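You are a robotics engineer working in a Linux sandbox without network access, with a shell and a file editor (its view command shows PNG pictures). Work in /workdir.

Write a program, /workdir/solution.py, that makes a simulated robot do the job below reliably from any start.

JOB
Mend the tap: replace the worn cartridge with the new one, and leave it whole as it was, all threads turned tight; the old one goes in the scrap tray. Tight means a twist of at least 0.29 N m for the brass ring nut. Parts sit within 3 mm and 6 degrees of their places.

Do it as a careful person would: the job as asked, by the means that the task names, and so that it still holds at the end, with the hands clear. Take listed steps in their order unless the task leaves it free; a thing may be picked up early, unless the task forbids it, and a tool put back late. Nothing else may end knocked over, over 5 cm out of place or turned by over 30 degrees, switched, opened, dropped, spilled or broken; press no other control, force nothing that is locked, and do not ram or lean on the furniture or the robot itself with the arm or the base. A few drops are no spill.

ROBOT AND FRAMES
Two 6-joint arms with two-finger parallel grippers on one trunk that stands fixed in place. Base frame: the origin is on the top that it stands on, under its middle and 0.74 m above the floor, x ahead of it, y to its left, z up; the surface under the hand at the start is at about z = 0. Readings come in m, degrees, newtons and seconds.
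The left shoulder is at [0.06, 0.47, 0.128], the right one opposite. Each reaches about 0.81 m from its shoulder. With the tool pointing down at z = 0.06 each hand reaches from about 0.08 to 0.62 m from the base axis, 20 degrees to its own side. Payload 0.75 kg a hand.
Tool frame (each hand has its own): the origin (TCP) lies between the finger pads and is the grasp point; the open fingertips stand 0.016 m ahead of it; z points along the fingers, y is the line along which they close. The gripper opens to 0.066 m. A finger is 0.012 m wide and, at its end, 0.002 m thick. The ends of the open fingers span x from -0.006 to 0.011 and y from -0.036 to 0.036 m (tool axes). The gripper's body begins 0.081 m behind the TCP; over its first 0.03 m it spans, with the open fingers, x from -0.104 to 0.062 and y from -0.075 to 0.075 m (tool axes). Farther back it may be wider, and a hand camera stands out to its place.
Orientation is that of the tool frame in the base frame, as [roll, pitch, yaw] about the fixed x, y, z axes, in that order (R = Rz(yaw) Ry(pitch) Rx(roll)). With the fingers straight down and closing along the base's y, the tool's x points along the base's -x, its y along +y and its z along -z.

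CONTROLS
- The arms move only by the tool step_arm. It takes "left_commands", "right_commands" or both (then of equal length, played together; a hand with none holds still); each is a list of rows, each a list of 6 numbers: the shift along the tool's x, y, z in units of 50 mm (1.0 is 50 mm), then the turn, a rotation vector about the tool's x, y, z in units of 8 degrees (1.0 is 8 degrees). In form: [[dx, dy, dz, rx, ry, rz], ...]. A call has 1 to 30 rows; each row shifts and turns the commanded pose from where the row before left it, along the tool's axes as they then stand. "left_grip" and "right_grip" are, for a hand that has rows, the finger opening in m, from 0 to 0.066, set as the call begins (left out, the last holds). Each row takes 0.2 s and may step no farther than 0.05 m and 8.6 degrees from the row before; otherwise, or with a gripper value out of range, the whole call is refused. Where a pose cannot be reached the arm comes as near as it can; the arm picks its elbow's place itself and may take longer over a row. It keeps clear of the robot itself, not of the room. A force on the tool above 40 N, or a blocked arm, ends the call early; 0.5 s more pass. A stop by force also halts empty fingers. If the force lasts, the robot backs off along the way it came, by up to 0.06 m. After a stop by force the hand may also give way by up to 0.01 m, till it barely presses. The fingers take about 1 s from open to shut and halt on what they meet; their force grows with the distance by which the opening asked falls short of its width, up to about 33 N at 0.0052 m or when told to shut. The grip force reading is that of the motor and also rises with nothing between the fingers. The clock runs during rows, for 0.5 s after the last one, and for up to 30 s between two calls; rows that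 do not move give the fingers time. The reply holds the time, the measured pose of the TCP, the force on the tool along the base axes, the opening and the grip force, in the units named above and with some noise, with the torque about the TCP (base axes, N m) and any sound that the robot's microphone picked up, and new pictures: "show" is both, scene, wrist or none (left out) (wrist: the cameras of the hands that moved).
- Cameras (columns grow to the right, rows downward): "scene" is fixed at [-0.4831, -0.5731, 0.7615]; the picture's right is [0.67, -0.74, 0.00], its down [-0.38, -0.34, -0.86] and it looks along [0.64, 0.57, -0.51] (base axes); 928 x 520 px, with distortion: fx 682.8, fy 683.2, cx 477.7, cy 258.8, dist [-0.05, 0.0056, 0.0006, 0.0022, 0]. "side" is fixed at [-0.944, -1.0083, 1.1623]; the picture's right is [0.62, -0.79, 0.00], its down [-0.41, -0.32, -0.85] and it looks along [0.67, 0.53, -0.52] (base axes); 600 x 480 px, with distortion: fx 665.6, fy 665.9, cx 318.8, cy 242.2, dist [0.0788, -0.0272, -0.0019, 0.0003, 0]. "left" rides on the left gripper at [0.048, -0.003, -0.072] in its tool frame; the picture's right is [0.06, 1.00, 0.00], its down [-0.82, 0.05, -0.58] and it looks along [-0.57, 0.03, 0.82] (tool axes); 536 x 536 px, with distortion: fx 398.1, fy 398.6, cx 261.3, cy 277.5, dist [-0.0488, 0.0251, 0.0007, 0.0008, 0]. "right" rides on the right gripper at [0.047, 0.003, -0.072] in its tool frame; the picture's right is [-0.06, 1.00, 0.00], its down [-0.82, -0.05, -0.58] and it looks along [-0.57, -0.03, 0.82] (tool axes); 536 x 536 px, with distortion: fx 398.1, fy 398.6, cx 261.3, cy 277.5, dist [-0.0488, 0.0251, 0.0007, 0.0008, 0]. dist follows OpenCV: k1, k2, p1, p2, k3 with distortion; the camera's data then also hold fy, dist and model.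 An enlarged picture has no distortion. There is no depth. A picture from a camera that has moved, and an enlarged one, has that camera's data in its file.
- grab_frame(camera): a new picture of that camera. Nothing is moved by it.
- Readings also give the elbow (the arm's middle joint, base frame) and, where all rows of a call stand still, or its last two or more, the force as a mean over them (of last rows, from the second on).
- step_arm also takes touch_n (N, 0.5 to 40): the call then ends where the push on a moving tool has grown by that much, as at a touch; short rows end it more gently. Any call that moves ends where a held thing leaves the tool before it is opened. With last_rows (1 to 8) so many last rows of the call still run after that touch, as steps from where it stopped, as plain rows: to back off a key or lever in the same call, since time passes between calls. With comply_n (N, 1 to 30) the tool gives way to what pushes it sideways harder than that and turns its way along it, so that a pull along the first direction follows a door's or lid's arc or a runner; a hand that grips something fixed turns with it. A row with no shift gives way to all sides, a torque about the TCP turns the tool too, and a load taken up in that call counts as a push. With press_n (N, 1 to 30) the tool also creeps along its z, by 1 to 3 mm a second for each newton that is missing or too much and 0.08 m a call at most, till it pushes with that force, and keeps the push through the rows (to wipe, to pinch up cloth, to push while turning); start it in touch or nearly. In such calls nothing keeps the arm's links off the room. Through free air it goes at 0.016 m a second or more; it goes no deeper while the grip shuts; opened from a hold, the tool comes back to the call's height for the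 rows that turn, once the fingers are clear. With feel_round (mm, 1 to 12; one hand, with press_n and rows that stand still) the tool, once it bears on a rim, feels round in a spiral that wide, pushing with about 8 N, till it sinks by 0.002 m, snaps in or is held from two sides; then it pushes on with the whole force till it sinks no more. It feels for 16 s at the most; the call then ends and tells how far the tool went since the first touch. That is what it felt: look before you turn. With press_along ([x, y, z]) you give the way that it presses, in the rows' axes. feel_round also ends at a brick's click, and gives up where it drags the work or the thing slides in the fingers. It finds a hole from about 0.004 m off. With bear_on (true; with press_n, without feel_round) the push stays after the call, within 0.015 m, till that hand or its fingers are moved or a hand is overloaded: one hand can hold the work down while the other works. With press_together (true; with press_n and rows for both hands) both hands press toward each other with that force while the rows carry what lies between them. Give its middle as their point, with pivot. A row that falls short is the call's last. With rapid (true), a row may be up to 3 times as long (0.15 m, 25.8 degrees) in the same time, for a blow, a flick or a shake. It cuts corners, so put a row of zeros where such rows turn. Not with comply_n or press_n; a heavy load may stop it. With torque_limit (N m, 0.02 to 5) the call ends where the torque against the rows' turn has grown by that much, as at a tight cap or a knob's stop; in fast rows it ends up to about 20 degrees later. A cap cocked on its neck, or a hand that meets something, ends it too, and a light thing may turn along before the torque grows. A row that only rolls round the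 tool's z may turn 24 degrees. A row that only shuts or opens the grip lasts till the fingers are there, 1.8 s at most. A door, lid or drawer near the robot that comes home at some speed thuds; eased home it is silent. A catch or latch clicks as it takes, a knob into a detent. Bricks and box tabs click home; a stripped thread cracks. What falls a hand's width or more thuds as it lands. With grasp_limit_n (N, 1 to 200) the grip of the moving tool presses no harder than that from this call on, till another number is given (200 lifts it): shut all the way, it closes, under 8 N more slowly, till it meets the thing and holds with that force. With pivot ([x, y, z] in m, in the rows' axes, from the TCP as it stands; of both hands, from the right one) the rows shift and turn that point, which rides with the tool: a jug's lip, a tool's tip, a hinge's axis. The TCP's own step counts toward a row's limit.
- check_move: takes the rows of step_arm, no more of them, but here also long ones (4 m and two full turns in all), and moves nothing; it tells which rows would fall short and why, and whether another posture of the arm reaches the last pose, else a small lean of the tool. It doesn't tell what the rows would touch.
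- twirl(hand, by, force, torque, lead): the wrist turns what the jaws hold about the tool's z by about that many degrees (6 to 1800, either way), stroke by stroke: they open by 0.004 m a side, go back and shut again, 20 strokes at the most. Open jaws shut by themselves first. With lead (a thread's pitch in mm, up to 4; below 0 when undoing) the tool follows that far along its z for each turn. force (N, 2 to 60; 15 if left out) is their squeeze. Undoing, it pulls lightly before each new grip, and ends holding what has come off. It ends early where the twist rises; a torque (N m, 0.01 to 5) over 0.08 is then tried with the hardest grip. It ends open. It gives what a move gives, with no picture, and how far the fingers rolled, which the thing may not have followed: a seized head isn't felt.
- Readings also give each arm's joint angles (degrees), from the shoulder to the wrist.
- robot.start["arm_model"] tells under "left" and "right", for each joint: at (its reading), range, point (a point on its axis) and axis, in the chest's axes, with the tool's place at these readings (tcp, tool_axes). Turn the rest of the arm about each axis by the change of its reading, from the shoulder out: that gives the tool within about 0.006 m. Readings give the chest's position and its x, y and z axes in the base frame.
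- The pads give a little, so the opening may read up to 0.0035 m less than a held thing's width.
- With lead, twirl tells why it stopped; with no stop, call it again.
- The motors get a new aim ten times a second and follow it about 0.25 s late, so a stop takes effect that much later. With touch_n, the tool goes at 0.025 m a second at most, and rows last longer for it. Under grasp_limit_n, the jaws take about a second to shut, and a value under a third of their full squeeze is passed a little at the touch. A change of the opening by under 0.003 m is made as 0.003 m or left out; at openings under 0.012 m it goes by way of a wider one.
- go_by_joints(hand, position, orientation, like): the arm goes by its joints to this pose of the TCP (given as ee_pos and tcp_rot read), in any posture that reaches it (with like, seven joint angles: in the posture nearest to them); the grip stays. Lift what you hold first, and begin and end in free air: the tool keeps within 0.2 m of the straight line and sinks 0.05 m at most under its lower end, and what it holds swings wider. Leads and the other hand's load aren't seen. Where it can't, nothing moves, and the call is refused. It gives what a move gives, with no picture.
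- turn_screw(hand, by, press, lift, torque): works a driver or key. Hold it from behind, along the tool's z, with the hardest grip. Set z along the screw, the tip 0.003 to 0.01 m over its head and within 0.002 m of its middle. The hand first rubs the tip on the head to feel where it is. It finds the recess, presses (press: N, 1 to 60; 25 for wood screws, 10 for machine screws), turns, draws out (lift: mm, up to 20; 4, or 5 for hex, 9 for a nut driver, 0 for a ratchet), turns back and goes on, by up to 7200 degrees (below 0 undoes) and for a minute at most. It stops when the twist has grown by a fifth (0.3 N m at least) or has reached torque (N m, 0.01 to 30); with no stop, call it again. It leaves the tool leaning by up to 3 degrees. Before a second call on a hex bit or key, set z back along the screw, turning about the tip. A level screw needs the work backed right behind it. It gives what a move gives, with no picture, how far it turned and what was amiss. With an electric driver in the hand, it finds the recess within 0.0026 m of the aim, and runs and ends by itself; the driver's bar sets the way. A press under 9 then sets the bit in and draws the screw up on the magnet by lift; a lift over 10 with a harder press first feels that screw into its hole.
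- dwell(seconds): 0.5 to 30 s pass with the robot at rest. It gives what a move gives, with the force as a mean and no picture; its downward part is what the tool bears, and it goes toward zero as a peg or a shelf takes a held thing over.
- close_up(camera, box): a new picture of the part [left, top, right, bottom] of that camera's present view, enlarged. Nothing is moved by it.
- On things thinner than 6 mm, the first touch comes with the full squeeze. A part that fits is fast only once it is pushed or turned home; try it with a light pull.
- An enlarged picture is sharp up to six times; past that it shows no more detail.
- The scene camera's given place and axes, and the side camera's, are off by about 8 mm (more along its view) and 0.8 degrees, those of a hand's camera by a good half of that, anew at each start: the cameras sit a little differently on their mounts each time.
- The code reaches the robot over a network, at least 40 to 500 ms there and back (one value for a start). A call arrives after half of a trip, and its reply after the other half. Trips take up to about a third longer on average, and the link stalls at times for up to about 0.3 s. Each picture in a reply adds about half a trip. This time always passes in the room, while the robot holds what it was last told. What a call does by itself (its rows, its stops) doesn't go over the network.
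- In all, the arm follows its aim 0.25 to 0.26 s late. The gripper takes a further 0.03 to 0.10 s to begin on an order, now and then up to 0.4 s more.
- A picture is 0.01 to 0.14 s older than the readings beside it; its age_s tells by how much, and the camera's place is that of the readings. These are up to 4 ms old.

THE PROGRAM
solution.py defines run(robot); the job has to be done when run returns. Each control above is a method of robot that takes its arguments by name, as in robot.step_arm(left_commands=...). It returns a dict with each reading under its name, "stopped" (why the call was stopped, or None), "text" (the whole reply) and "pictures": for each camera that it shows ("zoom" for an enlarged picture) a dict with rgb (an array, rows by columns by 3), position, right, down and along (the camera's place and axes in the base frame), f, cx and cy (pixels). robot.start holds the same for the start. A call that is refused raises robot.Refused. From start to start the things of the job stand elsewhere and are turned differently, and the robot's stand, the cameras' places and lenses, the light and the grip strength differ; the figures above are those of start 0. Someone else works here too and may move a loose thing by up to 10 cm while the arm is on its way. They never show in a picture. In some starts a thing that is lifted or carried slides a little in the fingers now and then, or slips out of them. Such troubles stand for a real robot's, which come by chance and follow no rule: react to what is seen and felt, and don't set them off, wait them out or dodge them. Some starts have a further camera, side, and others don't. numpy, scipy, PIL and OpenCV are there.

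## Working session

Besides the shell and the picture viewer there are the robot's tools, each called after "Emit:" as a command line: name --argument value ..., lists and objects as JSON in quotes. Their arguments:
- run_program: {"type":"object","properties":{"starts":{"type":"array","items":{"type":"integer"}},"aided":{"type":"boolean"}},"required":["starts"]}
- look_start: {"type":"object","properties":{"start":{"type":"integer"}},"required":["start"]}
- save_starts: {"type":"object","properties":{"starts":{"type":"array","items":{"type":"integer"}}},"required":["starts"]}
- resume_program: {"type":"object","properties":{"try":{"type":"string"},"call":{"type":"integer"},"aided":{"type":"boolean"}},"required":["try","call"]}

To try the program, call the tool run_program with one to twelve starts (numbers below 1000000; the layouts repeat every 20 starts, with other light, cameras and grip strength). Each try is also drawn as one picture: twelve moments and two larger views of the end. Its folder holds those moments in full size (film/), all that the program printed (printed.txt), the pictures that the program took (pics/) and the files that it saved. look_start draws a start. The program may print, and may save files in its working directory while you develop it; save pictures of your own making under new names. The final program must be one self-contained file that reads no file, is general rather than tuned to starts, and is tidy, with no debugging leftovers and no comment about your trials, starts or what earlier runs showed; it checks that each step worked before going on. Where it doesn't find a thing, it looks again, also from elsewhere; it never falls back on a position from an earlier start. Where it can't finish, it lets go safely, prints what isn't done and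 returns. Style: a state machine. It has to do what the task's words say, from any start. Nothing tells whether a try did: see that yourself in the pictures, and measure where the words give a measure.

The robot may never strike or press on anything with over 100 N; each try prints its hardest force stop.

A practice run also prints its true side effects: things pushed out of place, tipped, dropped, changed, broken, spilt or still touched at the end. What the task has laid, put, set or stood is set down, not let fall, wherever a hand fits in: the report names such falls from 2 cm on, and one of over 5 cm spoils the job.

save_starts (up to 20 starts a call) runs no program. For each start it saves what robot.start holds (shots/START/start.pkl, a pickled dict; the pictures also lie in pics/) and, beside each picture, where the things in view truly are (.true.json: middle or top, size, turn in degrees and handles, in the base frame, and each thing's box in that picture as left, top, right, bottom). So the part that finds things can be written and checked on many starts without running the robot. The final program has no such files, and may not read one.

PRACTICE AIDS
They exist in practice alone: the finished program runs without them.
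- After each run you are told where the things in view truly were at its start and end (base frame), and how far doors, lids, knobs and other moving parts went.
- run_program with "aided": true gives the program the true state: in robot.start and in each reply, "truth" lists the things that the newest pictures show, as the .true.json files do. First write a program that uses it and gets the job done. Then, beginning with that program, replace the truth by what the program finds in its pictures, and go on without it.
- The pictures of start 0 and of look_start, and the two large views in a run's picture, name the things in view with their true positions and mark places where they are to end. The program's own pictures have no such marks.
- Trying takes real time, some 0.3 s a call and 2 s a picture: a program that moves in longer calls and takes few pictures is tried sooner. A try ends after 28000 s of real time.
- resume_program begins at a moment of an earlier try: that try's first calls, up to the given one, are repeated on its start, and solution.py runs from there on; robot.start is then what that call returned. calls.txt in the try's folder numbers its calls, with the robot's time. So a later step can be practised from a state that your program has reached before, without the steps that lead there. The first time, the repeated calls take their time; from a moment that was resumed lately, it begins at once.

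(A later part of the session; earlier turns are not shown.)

```bash
cd /workdir; cat src/d_shapes.py src/e_survey.py src/f_room.py
```

```text
# ---------------------------------------------------------------- shapes

class Turned:
    """A part that is round about its z axis, with the origin at its foot; sizes are given in mm.

    `solids` are the cylinders (radius, bottom, top) that it fills; `rims` are its circular outlines and `creases`
    the circles that also show against the part itself, both as (radius, height).
    """

    def __init__(self, colour, solids, rims, creases=()):
        self.colour = colour
        self.solids, self.rims, self.creases = (np.array(rows, float) / 1000 for rows in (solids, rims, creases))
        self.radius, self.height = self.solids[:, 0].max(), self.solids[:, 2].max()
        self.hull = np.array([self.radius * toward(k * np.pi / 4) + UP * z for k in range(8) for z in (0, self.height)])

    def hides(self, points, eye, margin=0.0):
        return np.any([behind_cylinder(points, eye, radius + margin, bottom - margin, top + margin)
                       for radius, bottom, top in self.solids], axis=0)

    def round(self, eye):
        """The edges that show alike however the part is turned."""
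        outline = sum((circle_edges(eye, radius, height, self.colour) for radius, height in self.rims), NO_EDGES)
        for radius, bottom, top in self.solids:
            if self.colour != ANY and top - bottom > 0.012:
                outline += flank_edges(eye, radius, bottom + 0.001, top - 0.001, self.colour)
        beyond = outline.points + 0.0005 * outline.normals
        edges = outline.only(~self.hides(beyond + unit(beyond - eye), eye))
        edges = sum((circle_edges(eye, radius, height, ANY) for radius, height in self.creases), edges)
        return edges.only(~self.hides(edges.points, eye, -0.0004))

    def outline(self, eye):
        return self.round(eye)


class Lever(Turned):
    """A round hub with a handle toward -x."""

    def __init__(self, *sizes):
        super().__init__(*sizes)
        self.hull = np.r_[self.hull, grid(np.linspace(-0.097, -0.037, 5), (-0.011, 0.011), (0.018, 0.034))]

    @staticmethod
    def handle(eye):
        return sum((line_edges(eye, [-0.03, side * 0.0097, 0.0235], [-0.09, side * 0.0097, 0.032], [0, side, 0], 24, ANY)
                    for side in (-1, 1)), NO_EDGES)

    def outline(self, eye):
        hub = self.round(eye)
        return hub.only((hub.points[:, 0] > -0.012) | (abs(hub.points[:, 1]) > 0.013)) + self.handle(eye)


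CARTRIDGE = [(17.5, 0, 36), (16.5, 36, 37), (12, 37, 56), (11, 56, 57), (4.8, 57, 75)]
SHAPES = {
    "worn cartridge": Turned(ANY, CARTRIDGE, [(17.4, 1), (17.4, 36), (11.8, 56)], [(4.8, 74)]),
    "new cartridge": Turned(BLUE, CARTRIDGE, [(17.4, 6), (17.4, 36), (11.8, 56)], [(4.8, 74)]),
    "ring nut": Turned(YELLOW, [(24.2, 0, 20)], [(24.2, 0.5), (23.8, 19.5)], [(12.4, 20)]),
    "white ring": Turned(PALE, [(20.6, 0, 9)], [(20.6, 0.5), (20.6, 8.5)], [(13.5, 9)]),
    "dome": Turned(ANY, [(27.3, 0, 34), (25.4, 34, 36.6), (21.5, 36.6, 39)], [], [(21.5, 39), (25.5, 36.6), (12.7, 39)]),
    "lever": Lever(ANY, [(23.8, 0, 24.5), (21, 24.5, 27)], [], [(21, 27), (23.6, 24.5), (8.2, 27)]),
    "button": Turned(RED, [(6.5, 0, 8), (10.8, 8, 15), (9.8, 15, 16)], [(10.8, 8.5), (10.8, 15)]),
}

PLATE = (0.055, 0.062, 0.018)
SPOUT = ((-0.128, -0.019, 0.04), (0, 0.019, 0.085))
COLLAR_TOP, BUTTON_TOP = 0.111, 0.1745
TRAY = (0.065, 0.055, 0.03)
TRAY_FLOOR = 0.004
LEAFLET = (0.0965, 0.21, 0.265)
LEAFLET_RIDGE = 0.028


def tap_outline(eye):
    """The whole tap's foot plate and button; its spout points toward -x."""
    plate = slab_edges(eye, PLATE, 0.006, PALE)
    hidden = behind_cylinder(plate.points, eye, 0.031, 0.02, 0.14) | behind_box(plate.points, eye, *SPOUT) \
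        | behind_cylinder(plate.points, eye, 0.026, 0.14, 0.168) \
        | behind_box(plate.points, eye, (-0.1, -0.015, 0.15), (0, 0.015, 0.177))
    rim = circle_edges(eye, 0.011, BUTTON_TOP, RED)
    return plate.only(~hidden) + rim.only(((eye - rim.points)[:, :2] * rim.points[:, :2]).sum(1) < 5e-5)


def tap_with_spout(eye):
    """The tap's outline with the sides of its spout, which tell how it is turned."""
    return sum((line_edges(eye, [-0.06, side * 0.015, 0.066], [-0.12, side * 0.015, 0.081], [0, side, 0], 24, PALE)
                for side in (-1, 1)), tap_outline(eye))


def tray_outline(eye):
    edges = slab_edges(eye, TRAY, 0.014, YELLOW)
    return edges.only(edges.kinds == YELLOW)


def leaflet_outline(eye):
    """The printed face of the standing leaflet, which looks toward -x."""
    depth, width, height = LEAFLET
    corners = np.array([[-depth, -width, 0], [-depth, width, 0], [LEAFLET_RIDGE, width, height],
                        [LEAFLET_RIDGE, -width, height]])
    return sum((line_edges(eye, 0.93 * a + 0.07 * b, 0.07 * a + 0.93 * b, a + b - 2 * corners.mean(0), 12, PALE)
                for a, b in zip(corners, np.roll(corners, -1, 0))), NO_EDGES)


# ---------------------------------------------------------------- finding things

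def tap_under(view, button, yaws, tilt):
    """Score and pose of a tap whose button shows where that point does, for a view that may be off by `tilt`."""
    eye, top = view.pose[:3, 3], frame(UP * BUTTON_TOP)
    centres = [upright(eye + (button - eye) * depth, yaw) @ inverse(top)
               for yaw in yaws for depth in 1 + span(tilt, 0.07)]
    tilts = span(tilt, 2 * DEG)
    _, pose = search(view, tap_with_spout, centres, top @ nudges(roll=tilts, pitch=tilts) @ inverse(top), 0.005)
    centres = [frame(unit(button - eye) * depth) @ pose for depth in span(0.012, 0.006)]
    tilts = span(2 * DEG, 0.7 * DEG)
    moves = top @ nudges(roll=tilts, pitch=tilts, yaw=span(6 * DEG, 2 * DEG)) @ inverse(top)
    return search(view, tap_with_spout, centres, moves, 0.002)


def find_leaflet(views):
    """The leaflet's pose that agrees best with all views, and its mean score in the best two."""
    def scores(poses, stride):
        return np.array([sweep(view, outline, poses, stride) for view in views])

    outline = leaflet_outline(np.array([-1.0, 0.0, 0.6]))
    poses = nudges(np.arange(-0.1, 0.8, 0.03), span(0.8, 0.03), yaw=span(100 * DEG, 10 * DEG))
    shifts = span(0.03, 0.0075)
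    around = nudges(shifts, shifts, yaw=span(9 * DEG, 1.5 * DEG))
    poses = np.concatenate([pose @ around for pose in poses[np.argsort(-scores(poses, 0.025).sum(0))[:8]]])
    fine = scores(poses, 0.012)
    best = fine.sum(0).argmax()
    return poses[best], np.sort(fine[:, best])[-2:].mean()


def find_part(view, shape, guess, doubt, tilt=0.5 * DEG, rise=0.0015):
    """The fit of an upright part within `doubt` of where it is guessed to stand."""
    pose, tile = guess, min(doubt, 0.02)
    if doubt > 0.005:
        tiles = span(doubt - tile, 2 * tile)
        _, pose = search(view, shape.round, guess @ nudges(tiles, tiles), nudges(span(tile, 0.002), span(tile, 0.002)),
                         0.002)
    shifts = span(min(doubt, 0.003), 0.0005)
    _, pose = search(view, shape.round, [pose], nudges(shifts, shifts, span(2 * rise, 0.001)), 0.0006)
    if isinstance(shape, Lever):
        yaws = span(180 * DEG if doubt > 0.03 else 12 * DEG, 1.5 * DEG)
        _, pose = search(view, shape.handle, pose @ nudges(yaw=yaws), nudges(), 0.0015)
    return Fit(view, shape.outline, at_height(pose, guess[2, 3]), spread_of((0.003, 0.003, rise), (tilt, tilt, 2 * DEG)),
               pose)


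def find_tray(view, guess, doubt):
    """Score and pose of the tray within `doubt` of the guess."""
    shifts = span(doubt, 0.008)
    centres = guess @ nudges(yaw=span(90 * DEG, 9 * DEG))
    _, pose = search(view, tray_outline, centres, nudges(shifts, shifts), 0.008, 0.55)
    shifts = span(0.008, 0.002)
    return search(view, tray_outline, [pose], nudges(shifts, shifts, yaw=span(9 * DEG, 3 * DEG)), 0.003, 0.55)


# ---------------------------------------------------------------- calibration on the tap

def carry_over(pose):
    """The matrix that turns a nudge of frame A into the nudge of a frame that sits at `pose` in A."""
    back = inverse(pose)
    axes, cross = back[:3, :3], np.cross(np.eye(3), back[:3, 3])
    return np.block([[axes, cross @ axes], [np.zeros((3, 3)), axes]])


class Survey:
    """Joint errors, camera mounts and the tap's place, solved together from all sights of the tap."""

    SLACK = spread_of(0.0003, 0.08 * DEG)
    MOUNT_SPREAD = np.r_[[0.0003] * 3, [0.25 * DEG] * 3]
    SIZE = len(ARM_SPREAD) + 6

    def __init__(self, arms, tap):
        self.arms, self.sights = list(arms), []
        self.prior = np.r_[np.zeros(self.SIZE * len(self.arms)), tap[:2, 3], yaw_of(tap)]
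        self.scale = np.r_[np.tile(np.r_[ARM_SPREAD, self.MOUNT_SPREAD], len(self.arms)), 0.03, 0.03, 10 * DEG]
        self.values = self.prior.copy()
        self.spread = np.diag(self.scale ** 2)

    @property
    def tap(self):
        return self.tap_for(self.values)

    @staticmethod
    def tap_for(values):
        return upright([values[-3], values[-2], 0], values[-1])

    def share(self, arm, values):
        first = self.SIZE * self.arms.index(arm)
        return values[first:first + self.SIZE]

    def mount_for(self, arm, values):
        return raised(nudge(self.share(arm, values)[-6:]), TIP) @ raised(arm.found_mount, -TIP)

    def seen_from(self, arm, q, weight, values):
        tool = arm.chain.pose(q + Arm.bend(self.share(arm, values), weight))
        return inverse(tool @ self.mount_for(arm, values)) @ self.tap_for(values)

    def slack(self, arm, seen):
        over = carry_over(arm.mount @ seen)
        return over @ self.SLACK @ over.T

    def doubt(self, arm):
        """The covariance of where the arm's camera should see the tap now."""
        weight = arm.chain.weight(arm.q)
        seen = self.seen_from(arm, arm.q, weight, self.values)
        rates = jacobian(lambda v: step_of(inverse(seen) @ self.seen_from(arm, arm.q, weight, v)),
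                         self.values, self.scale * 1e-3)
        return rates @ self.spread @ rates.T + self.slack(arm, seen)

    def add(self, arm, view, fit):
        seen = inverse(view.pose) @ fit.pose
        doubt = np.linalg.inv(fit.knowledge + np.linalg.inv(spread_of(0.1, 1.0))) + self.slack(arm, seen)
        self.sights.append((arm, arm.q, arm.chain.weight(arm.q), inverse(seen),
                            np.linalg.cholesky(np.linalg.inv(doubt)).T))

        def misses(values):
            return np.concatenate([(values - self.prior) / self.scale] + [
                whiten @ step_of(back @ self.seen_from(who, q, weight, values))
                for who, q, weight, back, whiten in self.sights])

        solution = least_squares(misses, self.values, x_scale=self.scale, loss="soft_l1", f_scale=2.0, max_nfev=8)
        self.values = solution.x
        self.spread = np.linalg.inv(solution.jac.T @ solution.jac)
        for each in self.arms:
            if each.found_mount is not None:
                each.errors, each.mount = self.share(each, self.values)[:-6], self.mount_for(each, self.values)


# ---------------------------------------------------------------- the room: obstacles, free places and ways

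SAFE_HEIGHT = 0.32
YAWS = np.arange(24) * 15 * DEG


def solid(pose, normals, offsets):
    """A convex obstacle as 13 planes (normal and offset); it reaches down to the table."""
    normals = unit(np.array(normals, float)) @ pose[:3, :3].T
    return np.resize(np.c_[normals, offsets + normals @ pose[:3, 3]], (13, 4))


def post(pose, radius, top):
    return solid(pose, [toward(k * np.pi / 6) for k in range(12)] + [UP], [radius] * 12 + [top])


def block(pose, low, high):
    return solid(pose, np.r_[-np.eye(3)[:2], np.eye(3)], [-low[0], -low[1], *high])


def wedge(pose, margin):
    """The standing leaflet."""
    depth, width, height = LEAFLET
    faces = unit(np.array([[-height, 0, depth + LEAFLET_RIDGE], [height, 0, depth - LEAFLET_RIDGE]]))
    return solid(pose, [*faces, [0, 1, 0], [0, -1, 0], UP],
                 np.r_[abs(faces[:, 0]) * depth, width, width, height - margin] + margin)


def hand_points(opening):
    """Points on the fingers, their rail, the camera's bracket and the wrist, in the tool frame."""
    fingers = [(x, side * (opening / 2 + y), TIP - 0.076 * s) for s in np.linspace(0, 1, 7) for side in (-1, 1)
               for x in (-0.003 - 0.028 * s, 0.0094 + 0.015 * s) for y in (0.008 * s, 0.002 + 0.034 * s)]
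    return np.r_[fingers, grid(span(0.035, 0.035), span(0.078, 0.02), (-0.075, -0.13)),
                 grid(np.linspace(-0.115, 0.065, 10), span(0.03, 0.03), (-0.068, -0.15)),
                 grid((0.04, 0.065), span(0.03, 0.03), (-0.058,)), grid((-0.04, 0.04), (-0.04, 0.04), (-0.2,))]


def round_about(position, grip):
    """All tool poses that hold an upright part at that position; `grip` is the tool's pose in the part's frame."""
    return [upright(position, yaw) @ grip for yaw in YAWS]


def vantages(arm, point, distance, back, rolls=(0, -45, 45, -90, 90)):
    """Tool poses from which the camera sees the point; the hand leans where the point is far."""
    return [hand_down(point, arm.chain.bearing(point), lean * DEG) @ upright(0, -roll * DEG) @ frame([back, 0, -distance])
            for lean in (0, 10, 20, 30, 40, 50) for roll in rolls]


class Room:
    """What stands on the table, where the table is bare, and how a hand gets about."""

    CELL = 0.01

    def __init__(self, arms):
        pole = frame(UP * 0.07, turn([0, -19 * DEG, 0]))
        self.solids = {"robot": [post(frame(), 0.056, 0.045), post(frame(), 0.045, 0.095), post(pole, 0.028, 0.6)]}
        for arm in arms:
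            base = at_height(frame(arm.chain.shoulder), 0)
            self.solids["robot"] += [post(base, 0.115, 0.02), post(base, 0.075, 0.17),
                                     block(base, (-0.22, -0.06), (0, 0.06, 0.06))]
        self.cells = grid(np.arange(-0.3, 0.7, self.CELL), span(0.8, self.CELL), (0.0,))
        self.free = np.zeros(len(self.cells))
        self.charted = False

    def set_tap(self, tap):
        self.solids["tap"] = [block(tap, -np.array(PLATE), PLATE), block(tap, *SPOUT), post(tap, 0.028, COLLAR_TOP)]

    def set_part(self, part):
        self.solids[part.name] = [post(part.pose, radius, top) for radius, _, top in part.shape.solids[::2]]
        if isinstance(part.shape, Lever):
            self.solids[part.name].append(block(part.pose, (-0.097, -0.011), (0, 0.011, 0.034)))

    def chart(self, views, tap):
        """Note how far round each cell the table is seen to be bare: of the colour that it has round the tap."""
        bare = np.zeros(len(self.cells), bool)
        near = abs(np.linalg.norm(self.cells - tap[:3, 3], axis=1) - 0.15) < 0.06
        for view in views:
            pixels = view.pixels(self.cells)[:, None]
            shown, colours = view.shows(pixels)[:, 0], view.sample(view.blurred(1.0), pixels)[:, 0] + 5
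            tints = colours / colours.sum(1, keepdims=True)
            if (shown & near).sum() > 200:
                bare |= shown & (np.linalg.norm(tints - np.median(tints[shown & near], 0), axis=1) < 0.05)
        image = bare.reshape(len(np.unique(self.cells[:, 0])), -1).astype(np.uint8)
        self.free = cv2.distanceTransform(image, cv2.DIST_L2, 5).ravel() * self.CELL
        self.charted = True

    def distances(self, points, skip=()):
        """How far each point is from the nearest obstacle."""
        planes = np.array([each for name, solids in self.solids.items() if name not in skip for each in solids])
        return np.min([(points @ each[:, :3].T - each[:, 3]).max(-1) for each in planes], axis=0)

    def clearances(self, arm, tools, opening, load=NO_POINTS, skip=()):
        """The room left round hand, forearm and load at each tool pose."""
        points = np.r_[hand_points(opening), load]
        return self.distances(np.array([np.r_[apply(tool, points), arm.chain.forearm(tool)] for tool in tools]),
                              skip).min(1)

    def best(self, arm, tools, opening, load=NO_POINTS, skip=(), need=0.008, headroom=0.05):
        """The roomiest and plainest of the tool poses that the arm reaches, or None."""
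        tools = [tool for tool in tools if arm.chain.stretch(raised(tool, headroom)) < 0.97]
        if not tools:
            return None
        gaps = self.clearances(arm, tools, opening, load, skip)
        costs = [0.004 * abs(arm.chain.roll(tool)) + 0.04 * lean_of(tool) for tool in tools] - np.minimum(gaps, 0.03)
        return next((tools[i] for i in np.argsort(costs) if gaps[i] > need and arm.reaches(tools[i])), None)

    def places(self, radius, cost, skip=()):
        """Bare places for a part of that radius, the cheapest first."""
        cells = self.cells[self.free > radius + 0.012]
        cells = cells[self.distances(cells, skip) > radius + 0.028]
        return cells[np.argsort([cost(cell) for cell in cells])]

    def travel(self, arm, target, opening=None):
        """Take the hand to the target: up, across and down, as low as is clear."""
        start, load = arm.pose, arm.load
        opening = None if len(load) else opening
        width = max(arm.width, opening or 0)
        need = min(0.02, self.clearances(arm, [start, target], width, load).min() - 0.002)
        level = max(start[2, 3], target[2, 3])
        if not self.charted and apart(start, target) > 0.15:
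            level = max(level, SAFE_HEIGHT)
        heights = np.arange(level, 0.38, 0.02)
        if self.charted:
            heights = np.r_[heights, np.arange(level, min(start[2, 3], target[2, 3]), -0.03)]
        for height in heights:
            route = [arm.chain.drawn_in(at_height(end, height)) for end in (start, target)] + [target]
            if self.clearances(arm, arm.chain.course([start] + route, 0.015), width, load).min() > need:
                arm.move(*route, stride=0.02 if len(load) else 0.03, grip=opening)
                return
        raise Trouble(f"no clear way for the {arm.hand} hand")
```

```bash
cd /workdir; sed -n 1,330p src/g_job.py
```

```text
# ---------------------------------------------------------------- the job

NUT_PITCH = 0.00133
NUT_TWIST = 0.48        # N m beyond the wrist's own friction; the job asks for 0.29
LEAST_NUT_TWIST = 0.36


class Part:
    """A loose part of the tap; heights are those of its foot, or from its foot."""

    def __init__(self, name, seat, bite, grasp, width, prod=None, ledge=None, share=0.4):
        self.name, self.shape = name, SHAPES[name]
        self.seat = seat        # where it belongs on the tap
        self.bite = bite        # how far above its seat it begins to resist
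        self.grasp = grasp      # where the TCP takes it
        self.width = width      # what the gripper then reads
        self.prod = prod        # the opening with which the fingertips press on its top
        self.ledge = ledge or self.shape.height     # the height of the top on which they press
        self.share = share      # how much of its outline has to show
        self.opening = min(OPEN, width + 0.022)
        self.yaw = 0.0          # how it is turned on the tap
        self.pose = None
        self.grip = None        # the tool's pose in its frame, while it is held
        self.taken = None       # the same, as it was taken or last slid

    def grips(self, leans=(0,)):
        return [hand_down(UP * (self.grasp + 0.003 * abs(lean) / 40), 0, lean * DEG) for lean in leans]

    def tools(self, pose, grip):
        """The tool poses with which it can be held at a pose; the lever's handle stays in the camera's view."""
        if isinstance(self.shape, Lever):
            return [pose @ upright(0, np.pi) @ grip]
        return round_about(pose[:3, 3], grip)

    @property
    def load(self):
        return apply(inverse(self.grip), self.shape.hull)

    @property
    def hover(self):
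        """How far above its grasp the fingertips are clear of it."""
        return max(self.shape.height + TIP + 0.014 - self.grasp, 0.025)


class Mender:
    """The state machine: each state does one step, checks it and names the next state."""

    TRIES = 4

    def __init__(self, robot):
        self.robot = robot
        self.arms = [Arm(robot, hand) for hand in ("left", "right")]
        self.room = Room(self.arms)
        self.old = Part("worn cartridge", 0.082, 0.025, 0.056, 0.0226)
        self.new = Part("new cartridge", 0.082, 0.025, 0.056, 0.0226, prod=0.027, ledge=0.037)
        self.nut = Part("ring nut", 0.103, 0.004, 0.019, 0.048)
        self.lever = Part("lever", 0.140, 0.002, 0.023, 0.0473, prod=0.028)
        self.build = [self.new, self.nut, Part("white ring", 0.123, 0.0, 0.0178, 0.0408),
                      Part("dome", 0.100, 0.002, 0.032, 0.053, prod=0.032), self.lever,
                      Part("button", 0.160, 0.002, 0.0255, 0.0203, prod=0.012)]
        self.stack = [self.old] + self.build[1:]    # what is on the tap, from the bottom up
        self.scrapped = False
        self.sights, self.survey, self.tray = [], None, None
        self.worker = self.arm = self.part = self.goal = None
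        self.troubles = {}

    def run(self):
        state = "look_round"
        while state:
            try:
                state = getattr(self, state)()
            except Trouble as trouble:
                state = self.after(state, trouble)

    def after(self, state, trouble):
        """The state that follows a failed one."""
        print(f"{state}: {trouble}")
        key = (state, self.part)
        self.troubles[key] = self.troubles.get(key, 0) + 1
        if state == "give_up":
            return None
        if self.troubles[key] >= self.TRIES:
            return "give_up"
        return "recover" if self.part else "look_round"

    @property
    def tap(self):
        return self.survey.tap

    # ------------------------------------------------------------ getting about

    @staticmethod
    def lookout(arm, swing):
        """A pose high over the arm's own side, swung toward the table's middle."""
        bearing = -np.sign(arm.chain.shoulder[1]) * swing * DEG
        return at_height(hand_down(arm.chain.shoulder + 0.24 * toward(bearing), bearing), SAFE_HEIGHT + 0.01)

    def park(self, arm):
        home = self.lookout(arm, 0)
        if norm(arm.pose[:3, 3] - home[:3, 3]) > 0.04:
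            self.room.travel(arm, home)

    def use(self, arm):
        """Make this the arm at work, with the other one out of its way."""
        for other in self.arms:
            if other is not arm:
                self.park(other)
        self.arm = arm
        return arm

    def nearest(self, point):
        return min(self.arms, key=lambda arm: norm(arm.chain.shoulder - point))

    def look_at(self, point, distance, back, rolls=(0, -45, 45, -90, 90)):
        """A picture of the point by the arm at work, or None if it has no way to see it."""
        arm = self.arm
        tool = self.room.best(arm, vantages(arm, point, distance, back, rolls), OPEN, arm.load, need=0.02, headroom=0)
        if tool is None:
            return None
        self.room.travel(arm, tool, OPEN)
        view = arm.look()
        if len(arm.load):
            view.hide(apply(arm.pose, arm.load))
        return view

    def fixed_views(self):
        return [View(self.robot.grab_frame(camera=name)["pictures"][name])
                for name in ("scene", "side") if name in self.robot.start["pictures"]]

    def views(self):
        """The pictures of the last look round, placed by the calibration as it now stands."""
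        for view, arm, q in self.sights:
            if arm:
                view.pose = arm.pose_at(q) @ arm.mount
        return [view for view, _, _ in self.sights]

    def in_reach(self, point):
        return 0.13 < norm((self.nearest(point).chain.shoulder - point)[:2]) < 0.68 and abs(point[1]) < 0.6

    def glimpses(self, colour, height, width):
        """Places within reach where the last look round showed the colour, those most often seen first."""
        points = [point * [1, 1, 0] for view in self.views()[::-1] for point in view.blobs(colour, height, width)
                  if self.in_reach(point)]
        places = []
        for point in sorted(points, key=lambda point: -sum(norm(point - other) < 0.05 for other in points)):
            if all(norm(point - place) > 0.08 for place in places):
                places.append(point)
        return places

    def tiles(self):
        """Places that cover the table between the arms."""
        points = [point for point in grid((0.25, 0.08, 0.42), (0, 0.18, -0.18, 0.36, -0.36), (0.0,)) if self.in_reach(point)]
        return [point for point in points if self.room.distances(point + UP * 0.2) > 0]

    # ------------------------------------------------------------ states: taking stock

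    def look_round(self):
        self.sweep_table()
        return "find_tap"

    def sweep_table(self):
        self.sights = []
        for arm in self.arms:
            self.park(arm)
        self.sights += [(view, None, None) for view in self.fixed_views()]
        for arm in self.arms:
            for swing in (0, 30, 60, 90):
                self.room.travel(arm, self.lookout(arm, swing), OPEN)
                self.sights.append((arm.look(), arm, arm.q))
            self.park(arm)

    def find_tap(self):
        """Go over each red spot that may be the tap's button, until the whole tap shows below it."""
        spots = [(tap_under(view, point, YAWS, 0)[0], point) for view in self.views()
                 for point in view.blobs(RED, BUTTON_TOP, 0.02) if self.in_reach(point)]
        for point in [point for _, point in sorted(spots, key=lambda spot: -spot[0])][:5] + self.tiles():
            arm = self.use(self.nearest(point))
            view = self.look_at(np.r_[point[:2], 0.1], SAFE_HEIGHT - 0.1, 0.05)
            for button in view.blobs(RED, BUTTON_TOP, 0.02) if view else []:
                score, tap = tap_under(view, button, span(175 * DEG, 9 * DEG), 8 * DEG)
                fit = Fit(view, tap_outline, tap, spread_of(0.01, 3 * DEG), reaches=(6, 4, 2.5, 2))
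                if score > 0.5 and fit.share > 0.6 and arm.found_mount is not None:
                    self.survey = Survey(self.arms, upright(button, yaw_of(fit.pose)))
                    self.survey.add(arm, view, fit)
                    return "calibrate"
        raise Trouble("the tap is not found")

    def calibrate(self):
        """Look at the tap from several sides with each hand, until each sees it where it expects it."""
        self.worker = min(self.arms, key=lambda arm: norm(arm.chain.shoulder - self.tap[:3, 3]) - 0.05 * (arm is self.arm))
        rounds = ((0, 0.21, 0.05), (-55, 0.16, 0.04), (0, 0.15, 0.08), (55, 0.16, 0.04), (0, 0.19, 0.17), (0, 0.12, 0.26),
                  (0, 0.14, 0.03))
        closer = ((110, 0.14, 0.02), (55, 0.125, 0), (-55, 0.125, 0), (-110, 0.14, 0.02), (0, 0.12, 0))
        for arm in sorted(self.arms, key=lambda arm: arm is not self.worker):
            self.use(arm)
            seen = [self.sight_tap(*each) for each in (rounds + closer if arm is self.worker else rounds)]
            if arm is self.worker and (sum(miss < 0.05 for miss in seen) < 5 or min(seen[-3:]) > 0.0015):
                raise Trouble("the hand does not see the tap where it should")
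        return "take_stock"

    def sight_tap(self, roll, distance, back):
        """Add one sight of the tap; returns how far its top was from where it was expected."""
        self.place_tap()
        view = self.look_at(self.tap[:3, 3] + UP * 0.1, distance, back, rolls=(roll,))
        if view is None or self.arm.found_mount is None:
            return np.inf
        top, doubt = apply(self.tap, UP * BUTTON_TOP), self.survey.doubt(self.arm)
        starts = [self.tap] + [tap_under(view, button, yaw_of(self.tap) + span(24 * DEG, 6 * DEG), 8 * DEG)[1]
                               for button in view.blobs(RED, BUTTON_TOP, 0.02) if norm(button - top) < 0.07]
        fit = max((Fit(view, tap_outline, self.tap, 4 * doubt, start, reaches=(8, 5, 3, 2)) for start in starts),
                  key=lambda fit: fit.share)
        if fit.share < 0.6:
            return np.inf
        self.survey.add(self.arm, view, fit)
        return norm((apply(fit.pose, UP * BUTTON_TOP) - top)[:2])

    def place_tap(self):
        self.room.set_tap(self.tap)
        for part in self.stack:
            self.put(part, self.seat(part))

    def take_stock(self):
        """Chart the leaflet and the bare table, and find the new cartridge and the tray."""
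        self.place_tap()
        views = self.views()
        leaflet, score = find_leaflet([view for view, arm, _ in self.sights if arm])
        if score > 0.2:
            self.room.solids["leaflet"] = [wedge(leaflet, 0.012)]
        self.room.chart(views, self.tap)
        for point in self.glimpses(YELLOW, 0.015, 0.11)[:1]:
            self.tray = upright(point)
            self.room.solids["tray"] = [post(self.tray, 0.09, TRAY[2])]
        for point in self.glimpses(BLUE, 0.028, 0.04)[:1]:
            self.put(self.new, upright(point))
        self.seek_tray()
        self.seek(self.new)
        self.use(self.worker)
        view = self.look_at(self.tap[:3, 3] + UP * 0.16, 0.1, 0.0, rolls=[
            wrap(yaw_of(self.tap) + side - self.worker.chain.bearing(self.tap[:3, 3])) / DEG for side in (np.pi, 2.4, -2.4)])
        if view:
            _, lever = search(view, Lever.handle, self.seat(self.lever) @ nudges(yaw=span(60 * DEG, 0.5 * DEG)), nudges(), 0.001)
            self.lever.yaw = wrap(yaw_of(lever) - yaw_of(self.tap))
        self.place_tap()
        return "plan"

    # ------------------------------------------------------------ finding things again

    def seat(self, part):
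        return self.tap @ upright(UP * part.seat, part.yaw)

    def put(self, part, pose):
        part.pose, part.grip = pose, None
        self.room.set_part(part)

    def places_to_look(self, last, colour, height, width):
        """Where to look for a thing: round its last place, where its colour shows in new pictures, then all over."""
        if last is not None:
            yield from ((last[:3, 3], rolls) for rolls in ((0, -45, 45), (90, 60), (-90, -60)))
        if colour in (RED, BLUE, YELLOW):
            self.sweep_table()
            yield from ((point, (0, -45, 45, -90, 90)) for point in self.glimpses(colour, height, width)[:4])
        yield from ((point, (0, -45, 45, -90, 90)) for point in self.tiles())

    def watcher(self, point):
        """The arm that looks at a point: the one at work if it is near enough."""
        near = norm((self.arm.chain.shoulder - point)[:2]) < 0.62
        return self.arm if near or len(self.arm.load) else self.use(self.nearest(point))

    def seek(self, part):
        """Find a part that stands on the table."""
        shape = part.shape
        for point, rolls in self.places_to_look(part.pose, shape.colour, shape.height / 2, 2 * shape.radius):
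            self.watcher(point)
            view = self.look_at(point, 0.2, 0.06, rolls)
            if view:
                fit = find_part(view, shape, upright(point * [1, 1, 0]), 0.13, 1.5 * DEG, 0.003)
                if fit.share > part.share + 0.1:
                    self.put(part, upright(fit.pose[:3, 3] * [1, 1, 0], yaw_of(fit.pose)))
                    return
        raise Trouble(f"the {part.name} is not found")

    def seek_tray(self):
        for point, rolls in self.places_to_look(self.tray, YELLOW, 0.015, 0.11):
            self.watcher(point)
            view = self.look_at(point, 0.25, 0.02, rolls)
            if view:
                score, tray = find_tray(view, upright(point * [1, 1, 0]), 0.12)
                if score > 0.55:
                    self.tray = tray
                    self.room.solids["tray"] = [block(tray, -np.array(TRAY), TRAY)]
                    return
        raise Trouble("the scrap tray is not found")

    # ------------------------------------------------------------ holding parts

    def on_tap(self):
        return ["tap"] + [part.name for part in self.stack]

    def stack_top(self):
        return max([COLLAR_TOP] + [part.seat + part.shape.height for part in self.stack if part is not self.part])

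    def come_round(self, tool):
        """Bring the open fingers down round the part in hand."""
        arm = self.arm
        arm.settle(raised(tool, 0.02), 0.001)
        arm.move(tool, stride=0.005)
        arm.settle(tool)
        arm.relax()

    def clasp(self):
        """Shut the fingers on the part, and check by its width that they have it."""
        arm, part = self.arm, self.part
        arm.grip(0.0)
        if abs(arm.width - part.width) > 0.003:
            raise Trouble(f"the fingers do not have the {part.name}")
        pose = part.pose if part is self.lever else upright(part.pose[:3, 3], heading_of(arm.pose))
        part.grip = inverse(frame(apply(arm.pose, apply(inverse(arm.pose), pose[:3, 3]) * [1, 0, 1]), pose[:3, :3])) @ arm.pose
        part.taken, arm.load = part.grip, part.load
        self.room.solids.pop(part.name, None)

    def gauge(self):
        """See how the part now sits in the fingers: as it was taken, or slid and turned between the pads."""
        arm, part = self.arm, self.part
        view, tool = arm.look(), arm.pose
        fits = []
        for shift, swing, stride in ((0.003, 0, 0.0005), (0.012, 28 * DEG, 0.001)):
            shifts = span(shift, stride)
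            turned = tool @ frame(UP * 0.008) @ nudges(pitch=span(swing, 3.5 * DEG)) @ frame(UP * -0.008)
            moves = part.taken @ nudges(x=shifts, z=shifts) @ inverse(part.taken)
            _, start = search(view, part.shape.round, turned @ inverse(part.taken), moves, stride + 0.0001)
```

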